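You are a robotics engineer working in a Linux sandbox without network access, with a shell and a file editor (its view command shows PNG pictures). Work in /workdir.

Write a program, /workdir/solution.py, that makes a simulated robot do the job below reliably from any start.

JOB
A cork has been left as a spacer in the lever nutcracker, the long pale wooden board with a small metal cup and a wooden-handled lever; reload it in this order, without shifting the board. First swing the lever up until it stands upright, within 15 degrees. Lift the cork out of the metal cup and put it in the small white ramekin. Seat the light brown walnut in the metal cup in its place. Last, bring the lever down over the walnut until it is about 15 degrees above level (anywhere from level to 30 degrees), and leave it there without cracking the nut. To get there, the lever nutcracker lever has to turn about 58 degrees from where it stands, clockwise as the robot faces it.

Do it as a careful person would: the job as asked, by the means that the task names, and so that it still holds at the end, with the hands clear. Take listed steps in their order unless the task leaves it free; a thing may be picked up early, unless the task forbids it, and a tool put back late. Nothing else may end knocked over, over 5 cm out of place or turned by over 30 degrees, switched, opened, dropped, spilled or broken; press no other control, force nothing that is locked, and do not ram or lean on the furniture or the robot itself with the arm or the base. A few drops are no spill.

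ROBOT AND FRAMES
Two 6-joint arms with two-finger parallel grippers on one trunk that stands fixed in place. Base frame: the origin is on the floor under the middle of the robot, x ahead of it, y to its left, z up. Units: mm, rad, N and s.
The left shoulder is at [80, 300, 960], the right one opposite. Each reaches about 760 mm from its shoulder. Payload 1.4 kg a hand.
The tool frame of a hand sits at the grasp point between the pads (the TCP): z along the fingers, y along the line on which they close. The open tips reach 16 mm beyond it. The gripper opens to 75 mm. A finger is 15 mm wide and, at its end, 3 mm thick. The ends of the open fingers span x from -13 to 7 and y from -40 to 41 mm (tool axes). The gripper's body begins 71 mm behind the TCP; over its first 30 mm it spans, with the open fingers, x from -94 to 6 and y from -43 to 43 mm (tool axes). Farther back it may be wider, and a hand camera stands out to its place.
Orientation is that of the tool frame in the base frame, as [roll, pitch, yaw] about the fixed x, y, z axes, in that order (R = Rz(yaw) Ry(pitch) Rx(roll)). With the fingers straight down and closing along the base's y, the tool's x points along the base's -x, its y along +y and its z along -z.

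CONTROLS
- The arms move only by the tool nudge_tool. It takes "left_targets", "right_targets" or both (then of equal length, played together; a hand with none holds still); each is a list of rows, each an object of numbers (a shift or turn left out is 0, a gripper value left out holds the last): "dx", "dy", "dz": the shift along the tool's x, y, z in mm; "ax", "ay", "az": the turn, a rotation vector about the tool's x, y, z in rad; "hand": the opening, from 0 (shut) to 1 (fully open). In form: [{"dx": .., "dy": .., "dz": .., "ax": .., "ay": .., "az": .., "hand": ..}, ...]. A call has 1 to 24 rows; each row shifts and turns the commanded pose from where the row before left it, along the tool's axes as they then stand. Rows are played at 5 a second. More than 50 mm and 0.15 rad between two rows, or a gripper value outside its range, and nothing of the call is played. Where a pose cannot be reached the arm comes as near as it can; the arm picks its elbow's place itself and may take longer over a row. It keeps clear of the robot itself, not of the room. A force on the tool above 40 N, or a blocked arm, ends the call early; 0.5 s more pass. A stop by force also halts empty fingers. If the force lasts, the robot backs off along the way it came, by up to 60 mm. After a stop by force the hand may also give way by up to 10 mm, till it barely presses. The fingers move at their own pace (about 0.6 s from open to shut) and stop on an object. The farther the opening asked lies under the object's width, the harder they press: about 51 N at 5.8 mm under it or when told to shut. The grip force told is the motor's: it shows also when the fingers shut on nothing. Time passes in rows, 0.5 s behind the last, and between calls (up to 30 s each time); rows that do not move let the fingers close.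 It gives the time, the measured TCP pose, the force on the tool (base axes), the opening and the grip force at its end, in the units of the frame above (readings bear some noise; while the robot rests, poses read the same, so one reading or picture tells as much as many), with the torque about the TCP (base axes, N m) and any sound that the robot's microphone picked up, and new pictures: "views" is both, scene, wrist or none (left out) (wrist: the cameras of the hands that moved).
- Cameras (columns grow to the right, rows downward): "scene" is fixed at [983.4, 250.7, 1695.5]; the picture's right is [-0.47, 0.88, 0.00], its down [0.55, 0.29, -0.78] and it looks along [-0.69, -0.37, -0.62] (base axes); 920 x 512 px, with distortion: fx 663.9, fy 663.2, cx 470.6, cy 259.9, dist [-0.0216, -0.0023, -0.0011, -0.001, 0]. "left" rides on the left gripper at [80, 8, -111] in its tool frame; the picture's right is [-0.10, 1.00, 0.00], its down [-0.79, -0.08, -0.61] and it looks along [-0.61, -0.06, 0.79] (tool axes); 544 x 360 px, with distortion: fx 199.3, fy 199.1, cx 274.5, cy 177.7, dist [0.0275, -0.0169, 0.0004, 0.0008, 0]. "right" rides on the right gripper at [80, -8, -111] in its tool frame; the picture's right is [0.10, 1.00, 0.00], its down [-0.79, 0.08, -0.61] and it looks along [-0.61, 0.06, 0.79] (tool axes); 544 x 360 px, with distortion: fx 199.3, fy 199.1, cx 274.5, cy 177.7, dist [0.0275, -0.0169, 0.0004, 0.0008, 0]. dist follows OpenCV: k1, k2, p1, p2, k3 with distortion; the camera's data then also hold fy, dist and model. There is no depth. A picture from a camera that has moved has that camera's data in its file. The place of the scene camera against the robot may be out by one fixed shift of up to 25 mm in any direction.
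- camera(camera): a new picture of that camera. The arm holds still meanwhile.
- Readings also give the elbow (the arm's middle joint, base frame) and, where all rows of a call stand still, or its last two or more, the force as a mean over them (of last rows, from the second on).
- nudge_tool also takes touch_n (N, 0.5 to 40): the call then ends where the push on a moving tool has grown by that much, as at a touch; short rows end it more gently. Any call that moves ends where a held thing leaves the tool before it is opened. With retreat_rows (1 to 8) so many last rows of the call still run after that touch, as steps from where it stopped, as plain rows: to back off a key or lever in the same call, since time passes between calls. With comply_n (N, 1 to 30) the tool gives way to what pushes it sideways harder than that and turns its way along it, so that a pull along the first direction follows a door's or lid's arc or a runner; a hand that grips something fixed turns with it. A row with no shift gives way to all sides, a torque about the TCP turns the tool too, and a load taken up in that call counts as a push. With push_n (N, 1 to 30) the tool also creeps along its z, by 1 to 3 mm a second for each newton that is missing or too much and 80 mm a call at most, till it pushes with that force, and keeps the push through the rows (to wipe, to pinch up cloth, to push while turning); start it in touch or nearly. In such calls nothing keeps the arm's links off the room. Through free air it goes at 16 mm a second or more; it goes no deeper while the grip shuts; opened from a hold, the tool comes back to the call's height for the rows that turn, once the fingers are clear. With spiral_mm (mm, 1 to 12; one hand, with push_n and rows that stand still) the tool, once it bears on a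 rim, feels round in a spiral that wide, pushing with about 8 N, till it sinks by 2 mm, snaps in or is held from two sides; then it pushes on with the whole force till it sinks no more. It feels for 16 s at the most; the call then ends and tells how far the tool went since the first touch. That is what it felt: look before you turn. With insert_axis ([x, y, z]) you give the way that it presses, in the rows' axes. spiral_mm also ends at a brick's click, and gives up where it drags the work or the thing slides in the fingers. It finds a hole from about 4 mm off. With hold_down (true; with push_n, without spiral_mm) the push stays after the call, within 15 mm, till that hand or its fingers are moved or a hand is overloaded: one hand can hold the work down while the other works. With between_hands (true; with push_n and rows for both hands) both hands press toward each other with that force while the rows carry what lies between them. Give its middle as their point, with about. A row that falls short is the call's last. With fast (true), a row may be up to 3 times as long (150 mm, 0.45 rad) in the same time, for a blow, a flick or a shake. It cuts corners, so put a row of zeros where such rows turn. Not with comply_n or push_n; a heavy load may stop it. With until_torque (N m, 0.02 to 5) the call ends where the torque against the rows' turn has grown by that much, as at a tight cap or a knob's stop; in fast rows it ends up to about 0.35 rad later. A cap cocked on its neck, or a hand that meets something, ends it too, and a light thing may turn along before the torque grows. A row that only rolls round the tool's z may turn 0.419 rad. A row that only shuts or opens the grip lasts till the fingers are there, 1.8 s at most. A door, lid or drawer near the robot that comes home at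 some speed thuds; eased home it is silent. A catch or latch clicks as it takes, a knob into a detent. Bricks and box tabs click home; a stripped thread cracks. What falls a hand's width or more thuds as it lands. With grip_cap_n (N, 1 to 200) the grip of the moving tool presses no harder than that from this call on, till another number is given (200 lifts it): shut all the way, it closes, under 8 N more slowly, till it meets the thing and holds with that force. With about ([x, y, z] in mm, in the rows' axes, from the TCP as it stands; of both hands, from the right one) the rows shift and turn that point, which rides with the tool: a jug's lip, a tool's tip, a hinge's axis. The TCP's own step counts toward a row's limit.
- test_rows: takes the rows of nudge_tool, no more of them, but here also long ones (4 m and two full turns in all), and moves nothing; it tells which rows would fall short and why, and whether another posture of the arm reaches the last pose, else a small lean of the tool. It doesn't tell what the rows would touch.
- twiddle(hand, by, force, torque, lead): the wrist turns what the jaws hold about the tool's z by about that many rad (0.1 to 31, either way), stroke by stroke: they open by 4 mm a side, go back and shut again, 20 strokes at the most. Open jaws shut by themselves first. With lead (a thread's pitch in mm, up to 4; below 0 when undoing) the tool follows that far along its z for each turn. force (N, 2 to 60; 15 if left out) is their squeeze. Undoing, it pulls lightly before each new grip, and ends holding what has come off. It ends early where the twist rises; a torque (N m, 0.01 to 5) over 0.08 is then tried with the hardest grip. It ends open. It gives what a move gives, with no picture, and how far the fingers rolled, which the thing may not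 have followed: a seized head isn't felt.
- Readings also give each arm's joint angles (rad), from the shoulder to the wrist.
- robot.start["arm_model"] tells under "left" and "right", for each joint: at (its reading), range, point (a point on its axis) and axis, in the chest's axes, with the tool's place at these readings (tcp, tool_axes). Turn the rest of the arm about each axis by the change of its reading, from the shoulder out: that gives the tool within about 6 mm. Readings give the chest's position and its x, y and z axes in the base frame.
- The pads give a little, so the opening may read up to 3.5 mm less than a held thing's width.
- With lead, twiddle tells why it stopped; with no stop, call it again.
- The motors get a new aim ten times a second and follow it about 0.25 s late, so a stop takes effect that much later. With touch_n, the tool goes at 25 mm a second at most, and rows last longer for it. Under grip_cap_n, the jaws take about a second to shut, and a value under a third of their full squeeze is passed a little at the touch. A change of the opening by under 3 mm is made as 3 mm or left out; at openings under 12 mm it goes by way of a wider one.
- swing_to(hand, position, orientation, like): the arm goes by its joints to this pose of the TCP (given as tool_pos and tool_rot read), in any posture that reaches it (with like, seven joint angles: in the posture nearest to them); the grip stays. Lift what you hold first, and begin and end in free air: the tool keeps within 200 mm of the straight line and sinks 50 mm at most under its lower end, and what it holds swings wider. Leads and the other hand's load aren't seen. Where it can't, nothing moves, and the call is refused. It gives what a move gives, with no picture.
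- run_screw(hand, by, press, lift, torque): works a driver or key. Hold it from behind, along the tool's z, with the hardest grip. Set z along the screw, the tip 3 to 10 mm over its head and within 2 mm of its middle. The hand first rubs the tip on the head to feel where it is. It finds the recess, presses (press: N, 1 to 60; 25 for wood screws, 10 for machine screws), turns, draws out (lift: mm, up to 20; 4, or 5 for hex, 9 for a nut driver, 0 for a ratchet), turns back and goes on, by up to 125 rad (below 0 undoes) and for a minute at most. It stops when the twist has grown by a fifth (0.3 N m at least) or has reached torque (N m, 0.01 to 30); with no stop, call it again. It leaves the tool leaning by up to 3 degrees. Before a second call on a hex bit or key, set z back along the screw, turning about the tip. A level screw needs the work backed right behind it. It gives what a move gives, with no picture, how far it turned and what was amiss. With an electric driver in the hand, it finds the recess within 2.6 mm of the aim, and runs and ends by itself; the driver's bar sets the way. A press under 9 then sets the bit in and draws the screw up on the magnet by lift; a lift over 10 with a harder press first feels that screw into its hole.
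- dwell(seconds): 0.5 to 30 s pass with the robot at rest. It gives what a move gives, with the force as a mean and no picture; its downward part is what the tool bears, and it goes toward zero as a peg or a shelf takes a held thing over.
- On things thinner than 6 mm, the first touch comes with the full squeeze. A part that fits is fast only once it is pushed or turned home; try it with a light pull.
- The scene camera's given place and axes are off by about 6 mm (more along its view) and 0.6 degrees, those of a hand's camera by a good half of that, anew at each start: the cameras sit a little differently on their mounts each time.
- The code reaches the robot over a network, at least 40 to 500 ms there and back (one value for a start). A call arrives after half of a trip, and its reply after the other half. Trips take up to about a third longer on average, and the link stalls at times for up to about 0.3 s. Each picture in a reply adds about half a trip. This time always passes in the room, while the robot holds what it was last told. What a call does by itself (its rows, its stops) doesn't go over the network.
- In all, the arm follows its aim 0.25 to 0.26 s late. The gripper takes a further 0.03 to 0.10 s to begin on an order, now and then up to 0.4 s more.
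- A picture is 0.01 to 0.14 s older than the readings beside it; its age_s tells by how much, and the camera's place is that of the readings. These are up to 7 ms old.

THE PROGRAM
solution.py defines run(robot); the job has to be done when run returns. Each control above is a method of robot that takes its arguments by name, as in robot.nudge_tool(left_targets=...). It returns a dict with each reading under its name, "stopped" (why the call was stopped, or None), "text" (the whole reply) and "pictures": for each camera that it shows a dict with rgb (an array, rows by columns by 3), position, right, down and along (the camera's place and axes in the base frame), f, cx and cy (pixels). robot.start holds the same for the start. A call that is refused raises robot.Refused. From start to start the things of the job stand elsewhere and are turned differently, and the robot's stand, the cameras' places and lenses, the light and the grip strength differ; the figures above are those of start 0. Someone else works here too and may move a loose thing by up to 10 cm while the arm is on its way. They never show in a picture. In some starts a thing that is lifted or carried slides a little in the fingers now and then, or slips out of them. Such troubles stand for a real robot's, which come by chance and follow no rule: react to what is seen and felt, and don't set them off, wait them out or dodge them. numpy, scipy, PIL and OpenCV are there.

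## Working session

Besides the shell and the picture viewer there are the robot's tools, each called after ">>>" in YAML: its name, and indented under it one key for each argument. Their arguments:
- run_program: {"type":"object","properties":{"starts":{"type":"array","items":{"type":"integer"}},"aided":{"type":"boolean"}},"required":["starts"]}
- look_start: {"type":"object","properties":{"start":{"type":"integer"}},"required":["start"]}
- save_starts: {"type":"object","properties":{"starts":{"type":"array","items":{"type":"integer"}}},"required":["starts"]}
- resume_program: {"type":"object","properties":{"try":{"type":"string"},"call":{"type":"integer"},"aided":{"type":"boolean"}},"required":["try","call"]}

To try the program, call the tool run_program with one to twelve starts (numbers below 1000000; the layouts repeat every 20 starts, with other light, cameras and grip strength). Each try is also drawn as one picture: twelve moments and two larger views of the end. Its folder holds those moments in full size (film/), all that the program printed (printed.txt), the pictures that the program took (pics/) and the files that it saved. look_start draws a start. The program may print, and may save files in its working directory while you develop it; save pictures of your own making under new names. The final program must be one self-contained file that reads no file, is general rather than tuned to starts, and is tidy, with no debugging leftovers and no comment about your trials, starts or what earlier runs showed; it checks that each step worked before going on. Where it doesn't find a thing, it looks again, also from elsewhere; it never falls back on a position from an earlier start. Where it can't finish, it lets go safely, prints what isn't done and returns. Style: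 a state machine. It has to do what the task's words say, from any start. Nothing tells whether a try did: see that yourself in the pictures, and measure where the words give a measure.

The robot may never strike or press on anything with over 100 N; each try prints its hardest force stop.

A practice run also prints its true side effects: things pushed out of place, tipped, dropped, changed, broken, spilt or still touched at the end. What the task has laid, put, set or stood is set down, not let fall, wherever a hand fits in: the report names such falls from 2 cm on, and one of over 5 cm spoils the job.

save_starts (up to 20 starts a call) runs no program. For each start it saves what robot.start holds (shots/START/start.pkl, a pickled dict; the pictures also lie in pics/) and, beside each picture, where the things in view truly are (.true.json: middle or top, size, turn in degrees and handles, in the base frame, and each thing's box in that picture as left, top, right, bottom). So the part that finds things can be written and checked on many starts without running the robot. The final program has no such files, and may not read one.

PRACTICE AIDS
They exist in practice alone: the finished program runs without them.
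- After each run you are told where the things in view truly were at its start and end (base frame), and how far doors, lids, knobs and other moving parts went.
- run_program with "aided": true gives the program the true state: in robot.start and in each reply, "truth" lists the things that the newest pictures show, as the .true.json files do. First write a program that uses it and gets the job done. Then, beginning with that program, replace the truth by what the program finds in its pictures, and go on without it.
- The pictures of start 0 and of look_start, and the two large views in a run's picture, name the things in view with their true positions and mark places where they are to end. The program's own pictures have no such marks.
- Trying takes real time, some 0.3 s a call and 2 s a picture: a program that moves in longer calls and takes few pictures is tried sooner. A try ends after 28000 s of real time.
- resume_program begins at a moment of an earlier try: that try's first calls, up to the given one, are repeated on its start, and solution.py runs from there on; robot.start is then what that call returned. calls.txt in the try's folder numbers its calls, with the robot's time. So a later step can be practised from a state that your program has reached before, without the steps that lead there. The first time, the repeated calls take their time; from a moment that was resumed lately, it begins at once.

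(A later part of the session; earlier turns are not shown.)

```bash
cd /workdir && cat src/c_vision.py
```

```text
# ---------------------------------------------------------------- seeing

def camera_pose(picture):
    return pose_of(np.column_stack([picture["right"], picture["down"], picture["along"]]), picture["position"])


class View:
    """A picture, taken by a camera that is mounted on a body."""
    play = (15, 15, 15, 0.012, 0.012, 0.012)

    def __init__(self, picture, carrier, mount):
        self.carrier, self.mount = carrier, mount
        self.focal = np.array([picture["f"], picture.get("fy", picture["f"])])
        self.centre = np.array([picture["cx"], picture["cy"]])
        self.distortion = picture.get("dist", np.zeros(5))
        rgb = cv2.GaussianBlur(np.asarray(picture["rgb"], np.float32), (0, 0), 0.6)
        usual = rgb[(rgb.min(-1) > 40) & (rgb.max(-1) < 240)]
        self.rgb = rgb / np.median(usual / usual.mean(1, keepdims=True), 0)
        cornerness = cv2.cornerMinEigenVal(np.log(rgb.mean(-1) + 25), 3)
        self.speckle = np.clip(20 * np.sqrt(np.abs(cornerness)) - 0.4, 0, 1)

    @property
    def pose(self):
        return self.carrier.pose @ self.mount

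    @property
    def eye(self):
        return self.pose[:3, 3]

    def pixels(self, points):
        local = to_inner(self.pose, points)
        x, y = np.moveaxis(local[..., :2] / np.maximum(local[..., 2:], 1), -1, 0)
        k1, k2, p1, p2, k3 = self.distortion
        square = np.minimum(x * x + y * y, 3)
        gain = 1 + square * (k1 + square * (k2 + square * k3)) + 2 * np.clip(p1 * y + p2 * x, -0.1, 0.1)
        return np.stack([x * gain + p2 * square, y * gain + p1 * square], -1) * self.focal + self.centre

    def sample(self, image, points, outside):
        pixels = self.pixels(points).astype(np.float32).reshape(-1, points.shape[-2], 2)
        values = cv2.remap(image, pixels, None, cv2.INTER_LINEAR, borderValue=(outside,) * 3)
        return values.reshape(points.shape[:-1] + image.shape[2:])

    def colours(self, points):
        """Red, green and blue at points of space; not a number where they are not to be seen."""
        return self.sample(self.rgb, points, np.nan)

    def hide_hand(self, arm):
        """Blank out an arm's fingers and its gripper's body."""
        blocks = [list(itertools.product((-94, 6), (-47, 47), (-61, -120)))]
        for side in (-1, 1):
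            finger = [(x, side * (arm.opening / 2 + y), z) for z, back, thickness in FINGER
                      for x in (back, FINGER_FRONT) for y in (0, 1.25 * thickness)]
            blocks += [finger[first:first + 8] for first in range(0, len(finger) - 4, 4)]
        mask = np.zeros(self.rgb.shape[:2], np.uint8)
        for corners in to_outer(arm.pose, blocks):
            if to_inner(self.pose, corners)[:, 2].min() > 20:
                cv2.fillConvexPoly(mask, cv2.convexHull(np.round(self.pixels(corners)).astype(np.int32)), 1)
        self.rgb[cv2.dilate(mask, np.ones((5, 5), np.uint8)) > 0] = np.nan


class HandView(View):
    """A picture from a hand's camera, with the posture in which it was taken."""
    play = (6, 6, 6, 0.035, 0.035, 0.035)

    def __init__(self, picture, arm, mount):
        super().__init__(picture, Body([], arm.pose), mount)
        self.arm, self.joints = arm, arm.joints


def saturation(colours):
    red, green, blue = np.moveaxis(colours, -1, 0)
    top = np.maximum(np.maximum(red, green), blue)
    return (top - np.minimum(np.minimum(red, green), blue)) / (top + 20)


def is_dark(colours):
    """Whether there is too little light to tell the colour."""
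    return colours.max(-1) < 35


def edge_strength(finish, inside, outside):
    """How well a step between two colours fits the edge of a thing with this finish."""
    red, green, blue = np.moveaxis(np.nan_to_num(np.sqrt(inside + 30) - np.sqrt(outside + 30)), -1, 0)
    light, warmth = np.abs(red + green + blue) / 3, red - blue
    if finish == "wood":
        glaring = inside.min(-1) > 215
        return np.where(glaring, np.maximum(warmth, 0.15 * (red + green + blue)),
                        (warmth + 0.15 * light) * (inside[..., 0] > 0.97 * inside[..., 1]))
    if finish in ("brown", "speckled"):
        brownish = inside[..., 0] > np.maximum(inside[..., 1], 1.15 * inside[..., 2])
        bleached = (inside[..., 0] > 225) & (finish == "speckled")
        return (np.abs(warmth) + 0.4 * light) * (brownish | bleached | is_dark(inside))
    if finish == "china":
        return (0.8 * light + np.abs(warmth)) * (saturation(inside) < 0.2)
    return 0.4 * light + 0.5 * np.abs(warmth)


def contrast(view, finish, points, normals, reach):
    """Up to 1: how much more the colour changes across an outline than along it, within reach of it.

    With a speckled thing, the speckles inside the outline count as much.
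    """
    tangents = np.cross(normals, unit(points - view.eye))
    across, along = (edge_strength(finish, view.colours(points - reach * way), view.colours(points + reach * way))
                     for way in (normals, tangents))
    scores = np.tanh((across - np.abs(along)) / 0.8)
    if finish == "speckled":
        scores = scores / 2 + sum(view.sample(view.speckle, points - depth * normals, 0) for depth in (3, 7)) / 4
    return scores.mean(-1)


FINGERTIPS = np.array([[7.0, -39.0, 12.0], [7.0, 39.0, 12.0]])


def true_mount(views):
    """The camera's pose on the hand, shifted so that it sees the open fingers' tips where they are.

    The brightest of several pictures leaves only the fingers dark; each ends in the tip of a wedge.
    """
    mount = views[0].mount
    patch = (grid(np.arange(22, -28, -0.4), np.arange(-15, 15, 0.25)) @ [Z, Y]).reshape(125, 120, 3)
    rays = []
    for tip in FINGERTIPS:
        light = np.max([view.colours(to_outer(view.carrier.pose, tip + patch)).mean(-1) for view in views], 0)
        dark = (light < 0.5 * (light.min() + np.median(light[:60]))).astype(np.uint8)
        dark = cv2.morphologyEx(dark, cv2.MORPH_OPEN, cv2.getStructuringElement(cv2.MORPH_ELLIPSE, (5, 5)))
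        labels = cv2.connectedComponents(dark)[1]
        wedge = patch[labels == labels[-1, light[-1].argmin()]]
        rays.append(unit(tip + wedge[:12].mean(0) - mount[:3, 3]))
    across = np.array([np.eye(3) - np.outer(ray, ray) for ray in rays])
    return pose_of(mount[:3, :3], np.linalg.solve(across.sum(0), np.einsum("nij,nj->i", across, FINGERTIPS)))


GRAZING = 0.25


def open_outlines(view, bodies, others=()):
    """For each part of the bodies: its body, the part, and what neither they nor others cover of its outline."""
    parts = [(body, part) for body in dict.fromkeys([*bodies, *others]) for part in body.solids()]
    outlines = [part.outline(view.eye, 120 if part.name == BOARD.name else 40) for _, part in parts]
    for (body, part), (points, normals) in zip(parts, outlines):
        rays = points - view.eye
        seen = np.isfinite(view.colours(points)[:, 0]) & (body in bodies)
        if part.name == BOARD.name:
            # At a grazing angle its top mirrors the room, so that its far edges do not show.
            seen &= (unit(rays)[:, 2] < -GRAZING) | (normals[:, 2] < 0.5)
        for (_, other), (_, other_normals) in zip(parts, outlines):
            behind = seen & ((unit(rays) @ other_normals.T).max(1) < 0.005)
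            if other is not part and behind.any():
                nearer = points[behind] - np.geomspace(0.02, 0.9, 60)[:, None, None] * rays[behind]
                seen[behind] = other.distance(nearer).min(0) > 2
        if seen.any():
            yield body, part, points[seen], normals[seen]


def edge_profiles(view, part, points, normals, offsets):
    """Edge strength at offsets (in pixels) along each normal."""
    pixel = length(points - view.eye)[:, None, None] / view.focal[0] * normals[:, None]
    spots = points[:, None] + offsets[:, None] * pixel
    return np.maximum(edge_strength(part.finish, view.colours(spots - pixel), view.colours(spots + pixel)), 0)


def motion_gains(body, points, normals):
    """How far points move along their normals for each shift and turn of a body, in its own axes."""
    local, directions = to_inner(body.pose, points), normals @ body.pose[:3, :3]
    return np.hstack([directions, np.cross(local, directions)])


def fit(views, bodies, plays, coarsest=10.0, others=()):
    """Move bodies and cameras until the outlines lie on the pictures' edges, from coarse to fine.

    plays gives, for each body that may move, how unsure its three shifts and three turns are.
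    """
    movers = list(plays)
    starts = [body.place for body in movers]
    spread = np.concatenate([plays[body] for body in movers])
    state = np.zeros(len(spread))
    for blur in [*np.geomspace(coarsest, 1, int(np.log(coarsest) / 0.35) + 2), 1.0]:
        offsets = np.arange(-3 * blur - 2, 3 * blur + 2.1, 0.5)
        profiles, gains = [], []
        for view in views:
            for body, part, points, normals in open_outlines(view, bodies, others):
                signs = [(mover in (body, body.parent)) - (mover is view.carrier) for mover in movers]
                gain = np.hstack([sign * motion_gains(mover, points, normals) for sign, mover in zip(signs, movers)])
                gains.append(gain * spread * view.focal[0] / length(points - view.eye)[:, None])
                profiles.append(edge_profiles(view, part, points, normals, offsets) ** 2)
        if not profiles:
            return
        profiles, gains = np.vstack(profiles), np.vstack(gains)
        profiles /= profiles.sum(1, keepdims=True) + 2
        step = np.zeros(len(state))
        for _ in range(12):
            belief = profiles * np.exp(-0.5 * ((offsets - (gains @ step)[:, None]) / blur) ** 2)
            total = belief.sum(1) + 1e-9
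            weighted = gains.T * total / (total + 0.15) / (2 * blur ** 2)
            step = np.linalg.solve(weighted @ gains + np.eye(len(state)), weighted @ (belief @ offsets / total) - state)
        state += step
        for body, start, motion in zip(movers, starts, (state * spread).reshape(-1, 6)):
            body.place = start @ pose_of(turn(motion[3:]), motion[:3])
```

```bash
cd /workdir && cat src/c2_find.py src/d_plan.py
```

```text
def search(view, part, poses, span, reach):
    """Slide a part over a level square around each pose; gives (score, pose) pairs, the best first."""
    steps = np.linspace(-span / 2, span / 2, int(span / reach) + 1)
    offsets = grid(steps, steps) @ [X, Y]
    found = []
    for pose in poses:
        solid = replace(part, pose=pose @ part.pose)
        if np.isfinite(view.colours(solid.pose[:3, 3] + offsets)).any():
            points, normals = solid.outline(view.eye, 28)
            scores = contrast(view, part.finish, points + offsets[:, None], normals, reach)
            found.append((scores.max(), shifted(pose, offsets[scores.argmax()])))
    return sorted(found, key=lambda pair: -pair[0])


def likeness(view, body, part, others):
    """How clearly a part of a body shows in a picture (up to 1), and how many outline points tell that."""
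    for _, solid, points, normals in open_outlines(view, [body], others):
        if solid.name == part.name:
            reach = 1.8 * length(points - view.eye)[:, None] / view.focal[0] + 0.5
            return contrast(view, part.finish, points, normals, reach), len(points)
    return 0.0, 0


def evidence(views, body, part, others):
    """The likeness over several pictures; it counts for less where little of the outline is in sight."""
    scores, counts = np.transpose([likeness(view, body, part, others) for view in views])
    weights = counts * (0.3 + np.maximum(scores, 0))
    return scores @ weights / (weights.sum() + 6)


def is_brown(colours, least_saturation):
    red, green, blue = np.moveaxis(colours, -1, 0)
    hue = (green - blue) / np.maximum(red - blue, 1)
    return (saturation(colours) > least_saturation) & (saturation(colours) < 0.74) & (hue > 0.3) & (hue < 0.85)


def brownness(view, body, least_saturation, others):
    """The share of what is to be seen of a body that is brown; what lies in deep shade counts for little."""
    solid = body.solids()[0]
    middle = solid.pose[:3, 3]
    points = middle + np.multiply.outer([0.25, 0.5, 0.75], solid.outline(view.eye, 24)[0] - middle)
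    rays = points + np.arange(6, 120, 3)[:, None, None, None] * unit(view.eye - points)
    colours = view.colours(points)
    seen = np.isfinite(colours[..., 0])
    for cover in (part for other in others for part in other.solids()):
        seen &= cover.distance(rays).min(0) > 1
    weights = seen * np.where(is_dark(colours), 0.2, 1)
    return (weights * is_brown(colours, least_saturation)).sum() / max(weights.sum(), 12)


# ---------------------------------------------------------------- what stands on the counter

LEVER_PLAY = (0, 0, 0, 0.025, 0, 0)


class World:
    """What is known of the nutcracker, the loose things of the job and the clutter around them."""

    def __init__(self, place):
        self.cracker = Body([BOARD, *FITTINGS], place)
        self.lever = Body([BAR, HANDLE], lever_frame(0.0), self.cracker)
        self.things = {}
        self.clutter = []

    @property
    def counter(self):
        return self.cracker.pose[2, 3]

    @property
    def cup(self):
        return to_outer(self.cracker.pose, CUP_FLOOR)

    @property
    def angle(self):
        return turn_vector(self.lever.place[:3, :3])[0]

    def bodies(self):
        return [self.cracker, self.lever, *self.things.values()]

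    def site(self, point, part=None):
        """What lies under a point, or under a thing that is there, and the height of its surface."""
        if part is RAMEKIN:
            return "counter", self.counter
        if length((point - self.cup)[:2]) < 13:
            return "cup", self.cup[2]
        if RAMEKIN in self.things and length((point - self.things[RAMEKIN].pose[:3, 3])[:2]) < RAMEKIN.radius:
            return "ramekin", self.counter + RAMEKIN_FLOOR
        if BOARD.distance(to_inner(self.cracker.pose, point) * [1, 1, 0] + BOARD.pose[2, 3] * Z) < 0:
            return "board", self.counter + BOARD_TOP
        return "counter", self.counter

    def site_of(self, part):
        return self.site(self.things[part].pose[:3, 3])[0] if part in self.things else None

    def resting(self, part, rotation, point):
        """The pose of a thing that rests, turned so, on the surface under a point."""
        return pose_of(rotation, [*point[:2], self.site(point, part)[1] + part.extent(rotation[2])])

    def gaps(self, points, ignore=None, angles=None):
        """Distances of points from what stands up from the counter, and from the surfaces."""
        local = to_inner(self.cracker.pose, points)
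        flat = np.minimum(local[..., 2], BOARD.distance(local))
        standing = [160 - local[..., 0]] + [part.distance(local) for part in FITTINGS[:2]]
        for angle in [self.angle] if angles is None else angles:
            standing += [part.distance(to_inner(lever_frame(angle), local)) for part in (BAR, HANDLE)]
        for part, thing in self.things.items():
            if part is not ignore:
                inner = to_inner(thing.pose, points)
                hollow = part.radius + 1 - RAMEKIN_WALL - length(inner[..., :2]) if part is RAMEKIN else -np.inf
                standing.append(np.maximum(part.distance(inner), hollow))
        return np.min(standing + [part.distance(points) for part in self.clutter], 0), flat


def sliding_play(body):
    """The play of a thing that may slide and turn on its surface."""
    upward = np.abs(body.pose[2, :3])
    return np.r_[10 - 9.3 * upward, 0.02 + 0.25 * upward]


def align(views, world, coarsest):
    """Fit everything that is known to several pictures at once."""
    plays = {view.carrier: view.play for view in views}
    plays.update({world.cracker: (30, 30, 3, 0, 0, 0.15), world.lever: LEVER_PLAY})
    plays.update({thing: sliding_play(thing) for thing in world.things.values()})
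    fit(views, world.bodies(), plays, coarsest)


def fit_board(views, place):
    """A world with the board near a place, or None, and those views whose poses it has corrected."""
    world = World(place)
    read_places = [view.carrier.place for view in views]
    plays = {view.carrier: view.play for view in views}
    fit(views, [world.cracker], {**plays, world.cracker: (40, 40, 3, 0, 0, 0.2)}, 18)
    fitting = [view for view in views
               if not isinstance(view, HandView) or evidence([view], world.cracker, BOARD, []) > 0.6]
    if fitting == views:
        return world, views
    for view, read_place in zip(views, read_places):
        view.carrier.place = read_place
    return fit_board(fitting, place) if len(fitting) > len(views) / 2 else (None, [])


def find_nutcracker(views):
    """A new world with the nutcracker in it, or None, and the views that show it."""
    poses = [pose_of(turn(yaw * Z), [x, y, USUAL_COUNTER_HEIGHT]) @ placed(0, -BOARD.pose[1, 3], 0)
             for x, y in grid(range(420, 781, 120), range(-300, 301, 120)) for yaw in np.radians(range(-32, 33, 8))]
    guesses = sorted((pair for view in views for pair in search(view, BOARD, poses, 120, 10)[:1]),
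                     key=lambda pair: -pair[0])
    for _, place in guesses:
        world, fitting = fit_board(views, place)
        if world:
            levers = [Body([BAR, HANDLE], lever_frame(angle), world.cracker) for angle in np.radians(range(-6, 98))]
            world.lever = max(levers, key=lambda lever: sum(
                contrast(view, solid.finish, *solid.outline(view.eye, 28), 4) for view in fitting
                for solid in lever.solids()))
            align(fitting, world, 3)
            if evidence(fitting, world.lever, HANDLE, [world.cracker]) > 0.35:
                return world, fitting
    return None, []


def squares(low, high, span):
    """The middles of squares that cover a level rectangle."""
    return grid(*(np.arange(a + span / 2, b + span / 2, span) for a, b in zip(low, high))) @ [X, Y]


NEEDED_EVIDENCE = {RAMEKIN: 0.55, WALNUT: 0.68, CORK: 0.5}
NEEDED_IF_EXPECTED = {RAMEKIN: 0.38, WALNUT: 0.32, CORK: 0.25}
# The least saturation of a thing's brown, and the least share of it that is so.
NEEDED_BROWN = {WALNUT: (0.3, 0.72), CORK: (0.15, 0.5)}
# How far behind the cup the free counter ends.
FREE_DEPTH = 105.0


def best_match(views, world, part, poses, span, expected=False):
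    """The body that best shows a loose thing in the squares around some poses, or None."""
    others = [body for body in world.bodies() if part not in body.parts]

    def can_rest(pose):
        rested = world.resting(part, pose[:3, :3], pose[:3, 3])[:3, 3]
        if part is not RAMEKIN and rested[0] > world.cup[0] + FREE_DEPTH:
            return False
        room = min(world.gaps(rested, part))
        return abs(rested[2] - pose[2, 3]) < 8 and room > 0.75 * min(part.extent(X), part.extent(Z))

    def has_colour(view, body):
        if part not in NEEDED_BROWN:
            return True
        least_saturation, share = NEEDED_BROWN[part]
        TRACE2("brown", brownness(view, body, least_saturation, others))
        return brownness(view, body, least_saturation, others) > share * (0.7 if expected else 1)

    best, best_score = None, 0.0
    for view in views:
        guesses = (pose for _, pose in search(view, part, poses, span, 4.5 if part is RAMEKIN else 3) if can_rest(pose))
        for pose in itertools.islice(guesses, 3):
            body = Body([part], world.resting(part, pose[:3, :3], pose[:3, 3]))
            fit(views, [body], {body: sliding_play(body)}, 2.5, others)
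            score = evidence(views, body, part, others)
            on_counter = world.site(body.pose[:3, 3], part)[0] == "counter"
            needed = NEEDED_IF_EXPECTED[part] if expected else NEEDED_EVIDENCE[part] * (1 if on_counter else 0.65)
            TRACE2(part.name, world.site(body.pose[:3, 3])[0], body.pose[:3, 3], score)
            if score > max(best_score, needed) and can_rest(body.pose) and has_colour(view, body):
                best, best_score = body, score
        if best_score > NEEDED_EVIDENCE[part] + 0.18:
            break
    TRACE("match", part.name, best and best.pose[:3, 3], best_score)
    return best


def find_thing(views, world, part, expected=None, radius=np.inf):
    """Look for a loose thing at the pose where it is expected, then on the counter and the board around."""
    found = expected is not None and best_match(views, world, part, [expected], 18, expected=True)
    if found:
        return found
    spots = squares([300, -540], [world.cup[0] + FREE_DEPTH, 540], 60) + world.counter * Z
    if part is not RAMEKIN:
        spots = np.vstack([spots, to_outer(world.cracker.pose, squares([-60, -30], [60, 265], 60) + BOARD_TOP * Z)])
    if expected is not None:
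        spots = spots[length(spots - expected[:3, 3]) < radius]
    rotations = [np.eye(3)]
    if part is CORK:
        rotations += [turn(heading * Z) @ turn(np.pi / 2 * Y) for heading in np.radians(range(0, 180, 30))]
    poses = [pose_of(rotation, spot + part.extent(rotation[2]) * Z) for spot in spots for rotation in rotations]
    return best_match(views, world, part, poses, 60)


def cork_in_ramekin(views, world):
    """The cork as a body in the ramekin, if a picture shows its brown inside the rim; else None."""
    ramekin = world.things[RAMEKIN].pose[:3, 3]
    disc = grid(range(-34, 35, 2), range(-34, 35, 2)) @ [X, Y]
    mouth = ramekin + RAMEKIN.extent(Z) * Z + disc[length(disc) < 34]
    for view in views:
        rays = mouth + np.arange(0, 400, 10)[:, None, None] * unit(view.eye - mouth)
        in_sight = HANDLE.distance(to_inner(world.lever.pose, rays)).min(0) > 12
        share = np.mean(in_sight & is_brown(view.colours(mouth), 0.26))
        TRACE("mouth", unit(view.eye - ramekin)[2], length(view.eye - ramekin), share * 100)
        if share > 0.015:
            return Body([CORK], world.resting(CORK, np.eye(3), ramekin))
    return None


def find_clutter(views, world):
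    """Balls around colourful things that two pictures show at the same place, and that are not of the job."""
    step = 4
    xs, ys = np.arange(300, world.cup[0] + 90, step), np.arange(-620, 620, step)
    plane = (grid(xs, ys) @ [X, Y] + (world.counter + 20) * Z).reshape(len(xs), len(ys), 3)
    saturations = np.array([saturation(view.colours(plane)) for view in views])
    colourful = (saturations > 0.4).sum(0) >= np.maximum(0.6 * np.isfinite(saturations).sum(0), 2)
    colourful &= np.minimum(*world.gaps(plane)) > 12
    blobs = cv2.morphologyEx(colourful.astype(np.uint8), cv2.MORPH_OPEN, np.ones((6, 6), np.uint8))
    count, labels = cv2.connectedComponents(blobs)
    areas = [plane[labels == label] for label in range(1, count)]
    return [ball("clutter", "", placed(*area.mean(0)), min(step * np.sqrt(len(area) / np.pi) + 3, 45)) for area in areas]


LOAD_PLAY = (1.5, 0.7, 4, 0.01, 0.15, 0)


HAND_PLAY = np.array([3.2, 3.2, 3.2, 0.013, 0.013, 0.013])


def locate_hand(view, world, load, watched):
    """Correct the pose of a view's hand and of its load by all that is in sight. Tells whether that fits."""
    landmarks = [world.cracker, world.lever] + [body for part, body in world.things.items() if part not in (CORK, watched)]
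    plays = {view.carrier: view.arm.doubt() * HAND_PLAY, world.lever: LEVER_PLAY}
    if load:
        load.parent, plays[load] = view.carrier, LOAD_PLAY
        landmarks.append(load)
    places = {body: body.place for body in plays}
    for coarsest in (5 * view.arm.doubt(), 16):
        fit([view], landmarks, plays, coarsest, world.bodies())
        score, count = likeness(view, world.cracker, BOARD, landmarks + world.bodies())
        TRACE("board", view.arm.side, score, count, view.carrier.place[:3, 3] - places[view.carrier][:3, 3], np.degrees(turn_vector(places[view.carrier][:3, :3].T @ view.carrier.place[:3, :3])), "lever", np.degrees(world.angle))
        if watched is not HANDLE:
            world.lever.place = places[world.lever]
        if count < 30 or score > 0.55:
            return True
        for body, place in places.items():
            body.place = place
    return False


def locate_thing(view, world, part):
    """Find a loose thing anew in a close view, also if it was moved. Tells whether it was found."""
    expected = world.things[part].pose
    thing = find_thing([view], world, part, expected, 150)
    if not thing:
        return False
    world.things[part] = thing
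    fit([view], [world.cracker, thing], {view.carrier: 0.4 * HAND_PLAY, thing: sliding_play(thing)}, 2.5,
        world.bodies())
    shift, sight = (thing.pose - expected)[:3, 3], unit((expected[:3, 3] - view.eye) * [1, 1, 0])
    if part is CORK and length(shift) < 22:
        # Its mottled outline tells the bearing well, but not the distance.
        thing.place = shifted(thing.place, -0.9 * (shift @ sight) * sight)
    return True


def held_body(arm, part, pose):
    """A thing as the fingers have closed on it, in the tool's frame.

    Its y lies along the closing line. Its z is the cork's axis, or else lies across the camera's line of sight.
    """
    place = np.linalg.inv(arm.pose) @ pose
    axis = place[:3, 2] if part is CORK else np.cross(Y, place[:3, 3] - arm.mount[:3, 3])
    axis = unit(axis * [1, 0, 1])
    return Body([part], pose_of(np.column_stack([np.cross(Y, axis), Y, axis]), place[:3, 3] * [1, 0, 1]))


def lying_like(axis):
    """The rotation of a cork that lies with its axis under the given one."""
    return turn(np.arctan2(axis[1], axis[0]) * Z) @ turn(np.pi / 2 * Y)


# ---------------------------------------------------------------- planning

def clearance(world, arm, joints, opening, ignore=None, angles=None, tips_down=False):
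    """The least gap between the arm and the world, less an allowance that grows away from the fingertips.

    With tips_down the fingertips may come down to a surface.
    """
    middles, radii = arm.balls(joints, opening)
    standing, flat = world.gaps(middles, ignore, angles)
    from_tips = length(middles - arm.tool_at(joints)[..., None, :3, 3])
    if tips_down:
        flat = flat + np.where(from_tips < 45, 20, 0)
    return (np.minimum(standing, flat) - radii - 0.03 * np.minimum(from_tips, 250)).min(-1)


def gap_between(arm, joints, opening, other, other_joints, other_opening):
    """The least gap between each of one arm's postures and all given postures of the other."""
    middles, radii = arm.balls(np.atleast_2d(joints), opening)
    others, other_radii = other.balls(np.atleast_2d(other_joints), other_opening)
    other_radii = np.tile(other_radii, len(others))
    return np.array([((cdist(one, others.reshape(-1, 3)) - other_radii).min(1) - radii).min() for one in middles])


def find_route(world, arm, other, goal):
    """Joint waypoints to a goal that keep the arm and its load clear of the world and the other arm."""
    ends = np.array([arm.joints, goal])

    def gaps(joints):
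        least = np.minimum(clearance(world, arm, joints, arm.opening),
                           gap_between(arm, joints, arm.opening, other, other.joints, other.opening) - 35)
        if arm.load:
            least = np.minimum(least, np.minimum(*world.gaps((arm.tool_at(joints) @ arm.load.place)[:, :3, 3])) - 22)
        return least

    def distances(first, second):
        a, b = (arm.balls(joints, 0)[0][:, ::10] for joints in (first, second))
        return length(a[:, None] - b).mean(-1)

    def is_clear(a, b):
        joints = np.linspace(a, b, int(np.abs(b - a).max() / 0.05) + 3)
        return np.all(gaps(joints) >= np.minimum((end_gaps + 0.1 * distances(joints, ends)).min(1), 28))

    end_gaps = gaps(ends) - 3
    if is_clear(*ends):
        return ends[1:]
    random = np.random.default_rng(0)
    vias = ends[0] + np.clip(random.uniform(-0.2, 1.2, (400, 1)), 0, 1) * (ends[1] - ends[0])
    boldness = random.uniform(0.1, 1, (400, 1))
    vias = arm.solve(shifted(arm.tool_at(vias + boldness * random.normal(0, 0.2, (400, 6))),
                             boldness * random.normal([-40, 0, 90], 90, (400, 3))))
    # A load stays over the counter.
    nearest = min(*arm.tool_at(ends)[:, 0, 3] - 15, world.cup[0] - 130) if arm.load else 250
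    vias = vias[(arm.room(vias) > 0) & (arm.tool_at(vias)[:, 0, 3] > nearest)]
    nodes = np.vstack([ends, vias[gaps(vias) > 28] if len(vias) else vias])
    costs = distances(nodes, nodes) + 20 * (1 - np.eye(len(nodes)))
    totals = costs[0][:, None] + costs + costs[1]
    linked = functools.cache(lambda a, b: a == b or is_clear(nodes[a], nodes[b]))
    for a, b in zip(*np.unravel_index(np.argsort(totals, None), totals.shape)):
        if linked.cache_info().currsize > 900:
            break
        if linked(0, a) and linked(b, 1) and linked(a, b):
            return nodes[[a, b, 1]]
    raise Setback(f"there is no clear way for the {arm.side} arm")


def plan_viewpoint(world, arm, target, elevation):
    """A tool pose from which the hand's camera sees a target from nearby, about so many degrees from above."""
    choices = attitudes(range(-90, 91, 15), range(5, 61, 5))
    sights = choices @ arm.mount[:3, :3] @ unit(Z - 0.48 * Y)
    poses = pose_of(choices, target - 250 * sights - choices @ arm.mount[:3, 3])
    joints = arm.solve(poses)
    usable = (arm.room(joints) > 0.03) & (clearance(world, arm, joints, arm.opening) > 35)
    if not usable.any():
        return None
    costs = np.abs(np.degrees(np.arcsin(-sights[:, 2])) - elevation) + 8 * np.abs(joints[:, 4:]).sum(1)
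    return poses[usable][costs[usable].argmin()]


ATTITUDES = np.vstack([attitudes(range(-120, 121, 10), range(-2, 63, 4)),
                       attitudes(range(50, 121, 10), range(-10, 20, 5), (-20, -30))])
# How far, in degrees, a held thing is tipped between any two of these attitudes.
TIPPING = np.degrees(np.arccos(np.clip(ATTITUDES[:, 2] @ ATTITUDES[:, 2].T, -1, 1)))
PINCH = np.array([-2.0, 0.0, 7.0])
RELAY_COST = 7.0


def stands(part, rotation):
    return part is CORK and abs(rotation[2, 2]) > 0.7


def stations(world, pose):
    """Tool poses on the way down to a grasp, last first: at it, over it, near it and far from it."""
    rise = 48 if world.site(pose[..., :3, 3].reshape(-1, 3)[0])[0] == "ramekin" else 18
    back = pose[..., :3, 2] * [1, 1, 0]
    return np.stack([shifted(pose, up * Z - away * back)
                     for up, away in ((0, 0), (rise, 0), (rise + 14, 40), (rise + 36, 85))], -3)


def grasp_poses(world, part, pose, putting):
    """For each attitude, the tool's pose on a thing. In the ramekin it is put beyond the middle."""
    site, surface = world.site(pose[:3, 3])
    height = 34 if stands(part, pose) else 20 if site == "ramekin" else max(part.extent(X), 13.5)
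    pinch = np.array([*pose[:2, 3], surface + height])
    if putting and site == "ramekin":
        pinch = pinch + 12 * ATTITUDES[:, :, 2] * [1, 1, 0]
    return pose_of(ATTITUDES, pinch - ATTITUDES @ PINCH)


def finger_gap(world, part, pose, putting):
    """How far the fingers open beside a thing; there is little room at the cup and in the ramekin."""
    narrow = world.site(pose[:3, 3])[0] in ("cup", "ramekin")
    return 2 * part.extent(X) + (8 if putting else 11) + (0 if narrow else 10)


def rate_grasps(world, arm, part, pose, putting):
    """For each attitude, the merit of taking or leaving a thing so: mostly the room that the hand has.

    Attitudes like those that have failed more than once count for less.
    """
    joints = arm.solve(stations(world, grasp_poses(world, part, pose, putting)))
    room = arm.room(joints).min(1)
    askew = np.abs(ATTITUDES[:, :, 1] @ pose[:3, 2]) * (part is CORK and (stands(part, pose) or not putting))
    usable = (room > 0.02) & (askew < (0.2 if stands(part, pose) else 0.75))
    merits = np.full(len(ATTITUDES), -np.inf)
    if usable.any():
        gaps = clearance(world, arm, joints[usable], finger_gap(world, part, pose, putting), part, tips_down=True)
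        gap = (gaps - [0, 0, 3, 12]).min(1)
        camera_height = ATTITUDES[usable, 2] @ [80, 0, -111]
        merits[usable] = (np.minimum(gap, 12) + 0.15 * np.minimum(gap, 30) - 15 * np.maximum(0.2 - room[usable], 0)
                          - 0.02 * np.maximum(80 - camera_height, 0) - np.abs(joints[usable, 0, 4:]).sum(1) / 2
                          - 15 * askew[usable])
    failures = sum(np.exp(-(length(turn_vector(failed.T @ ATTITUDES)) / 0.35) ** 2) for failed in arm.failed_attitudes)
    return merits - 4 * np.clip(failures - 1, 0, 3)


def goal_pose(world, part, rotation):
    """Where a thing is to end."""
    return world.resting(part, rotation, world.things[RAMEKIN].pose[:3, 3] if part is CORK else world.cup)


def after_carrying(part, merits, cost):
    """The merits of putting a thing down, in a row for each attitude in which it may have been taken."""
    return merits - (cost if part is CORK else 0.01) * TIPPING


def plan_pick(world, arms, part):
    """The arm and the attitude for taking a thing, with an eye on where it has to go."""
    pose = world.things[part].pose
    goal = goal_pose(world, part, pose[:3, :3])
    picks = np.array([rate_grasps(world, arm, part, pose, False) for arm in arms])
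    puts = np.array([after_carrying(part, rate_grasps(world, arm, part, goal, True), 0.4).max(1) for arm in arms])
    merits = np.maximum(np.minimum(picks, puts), np.minimum(picks, puts.max()) - RELAY_COST) + 0.2 * picks
    TRACE("pick", part.name, picks.max(1), puts.max(1), merits.max(1))
    if merits.max() < -15:
        raise Setback(f"no hand can bring the {part.name} to its place")
    side, choice = np.unravel_index(merits.argmax(), merits.shape)
    return arms[side], choice, picks[side, choice]


def free_spots(world, part, arms):
    """Bare places on the counter or the board, those first that the arms reach best."""
    front = min([body.pose[0, 3] - 15 for body in world.things.values()] + [world.cup[0] - 100])
    spots = squares([front - 10, -400], [world.cup[0] + 10, 400], 20) + (world.counter + 15) * Z
    beside_board = BOARD.distance(to_inner(world.cracker.pose, spots)) > 40
    spots = spots[beside_board & (world.gaps(spots, part)[0] > 50)]
    stretch = np.max([length((spots - arm.base)[:, :2]) for arm in arms], 0)
    costs = np.maximum(stretch, 520) + 0.3 * length(spots - arms[0].pose[:3, 3])
    return spots[np.argsort(costs)][:24:2]


def plan_parking(world, arms, part, rotation, taken):
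    """A pose on the counter for the first arm's load, from which the last arm can take it, and the attitude."""
    options = []
    for spot in free_spots(world, part, arms):
        pose = world.resting(part, rotation, spot)
        puts = after_carrying(part, rate_grasps(world, arms[0], part, pose, True), 1.2)[taken]
        worse, better = sorted([puts.max(), rate_grasps(world, arms[-1], part, pose, False).max()])
        options.append((0.7 * worse + 0.3 * better, pose, puts.argmax()))
        TRACE("spot", spot, puts.max(), options[-1][0])
        if options[-1][0] > 8:
            break
    merit, pose, choice = max(options, key=lambda option: option[0], default=(-np.inf, None, None))
    if merit < -12:
        raise Setback(f"there is no free place for the {part.name}")
    return pose, choice


def plan_put(world, arm, other, part, rotation, taken, pick_merit):
    """Where and in which attitude to leave a load: at its goal, or on the counter for the other hand."""
    goal = goal_pose(world, part, rotation)
    own = after_carrying(part, rate_grasps(world, arm, part, goal, True), 0.4)[taken]
    relayed = min(pick_merit, rate_grasps(world, other, part, goal, True).max()) - RELAY_COST
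    TRACE("put", own.max(), relayed)
    if own.max() > max(relayed - 2, -15):
        return goal, own.argmax()
    return plan_parking(world, [arm, other], part, rotation, taken)


HANDLE_OPENING = 52.0
HANDLE_STANDOFF = placed(0, 0, -65)
HOLDING_FORCE = 25.0
PRESSING_TIP = np.array([4.0, 0.0, 16.0])


def lever_command(world, arm, grip, angle, force):
    """The joint command for a hand on the handle that pushes the lever upward (below 0: downward).

    A downward push also bears toward the hinge, so that the board's hinge end stays on the counter.
    """
    frame = world.cracker.pose @ lever_frame(angle)
    push = frame[:3, :3] @ (force * Z + 1.1 * min(force, 0) * np.sin(angle) ** 2 * Y)
    return arm.pressing(frame @ grip, push, to_outer(frame, 230 * Y))


def plan_lever_grip(world, arm, target):
    """The hand's pose in the lever's frame that leaves the joints the most room over the whole swing."""
    force = 10 * np.sign(target - world.angle)
    options = []
    for slant, dip in np.radians(grid(range(-5, 46, 10), (0, 10, 20))):
        axes = turn(dip * Y) @ turn(slant * Z) @ np.column_stack([-Y, -Z, X])
        grip = pose_of(axes, 190 * Y + 10 * axes[:, 2])
        ends = world.cracker.pose @ lever_frame([world.angle, target]) @ grip
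        joints = [*arm.solve(ends), *arm.solve(ends @ HANDLE_STANDOFF)]
        gap = clearance(world, arm, np.array(joints), HANDLE_OPENING, angles=[]).min()
        joints += [lever_command(world, arm, grip, angle, force) for angle in np.linspace(world.angle, target, 5)]
        room = arm.room(np.array(joints)).min()
        options.append((min(room, 0.12) + min(gap, 15) / 100 - 0.1 * (abs(slant - np.radians(25)) + dip), grip))
        TRACE2(np.degrees([slant, dip]), room, gap, options[-1][0])
    return max(options, key=lambda option: option[0])[1]


def plan_hold(world, arm, other, grip, lowest):
    """A pose for pressing shut fingers on the board's free end, clear of the lever and the hand on it."""
    angles = lowest + np.radians([0, 12, 24, 40])
    grips = world.cracker.pose @ lever_frame(angles) @ grip
    sweep = other.solve(np.vstack([grips, grips[:1] @ HANDLE_STANDOFF]))
    choices = attitudes(range(-90, 61, 15), range(-10, 61, 10), range(-50, 1, 10))
    spots = to_outer(world.cracker.pose, np.array([[0, 242, 0], [-20, 242, 0], [-10, 225, 0]]) + BOARD_TOP * Z)
    poses = np.concatenate([pose_of(choices, spot - choices @ PRESSING_TIP) for spot in spots])
    joints = arm.solve(np.stack([poses, shifted(poses, 50 * Z)], 1))
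    room = arm.room(joints).min(1)
    usable = [spare > 0.05 and arm.room(arm.pressing(pose, -HOLDING_FORCE * Z, to_outer(pose, PRESSING_TIP))) > 0.03
              for pose, spare in zip(poses, room)]
    poses, joints, room = poses[usable], joints[usable], room[usable]
    if not len(poses):
        raise Setback(f"the {arm.side} hand cannot reach the board")
    middles, radii = arm.balls(joints, 0)
    gaps = np.array([(world.gaps(middles, angles=angles)[0] - radii).min((1, 2)),
                     clearance(world, arm, joints[:, 0], 0, angles=[], tips_down=True) + 12,
                     gap_between(arm, joints[:, 0], 0, other, sweep, HANDLE_OPENING) - 20])
    merits = (-5 * np.log(np.exp(-gaps / 5).sum(0)) + 15 * np.minimum(room, 0.2)
              - 15 * poses[:, 2, 2] - np.abs(joints[:, 0, 5]))
    TRACE("hold", gaps[:, merits.argmax()], joints[merits.argmax(), 0])
    return poses[merits.argmax()]
```

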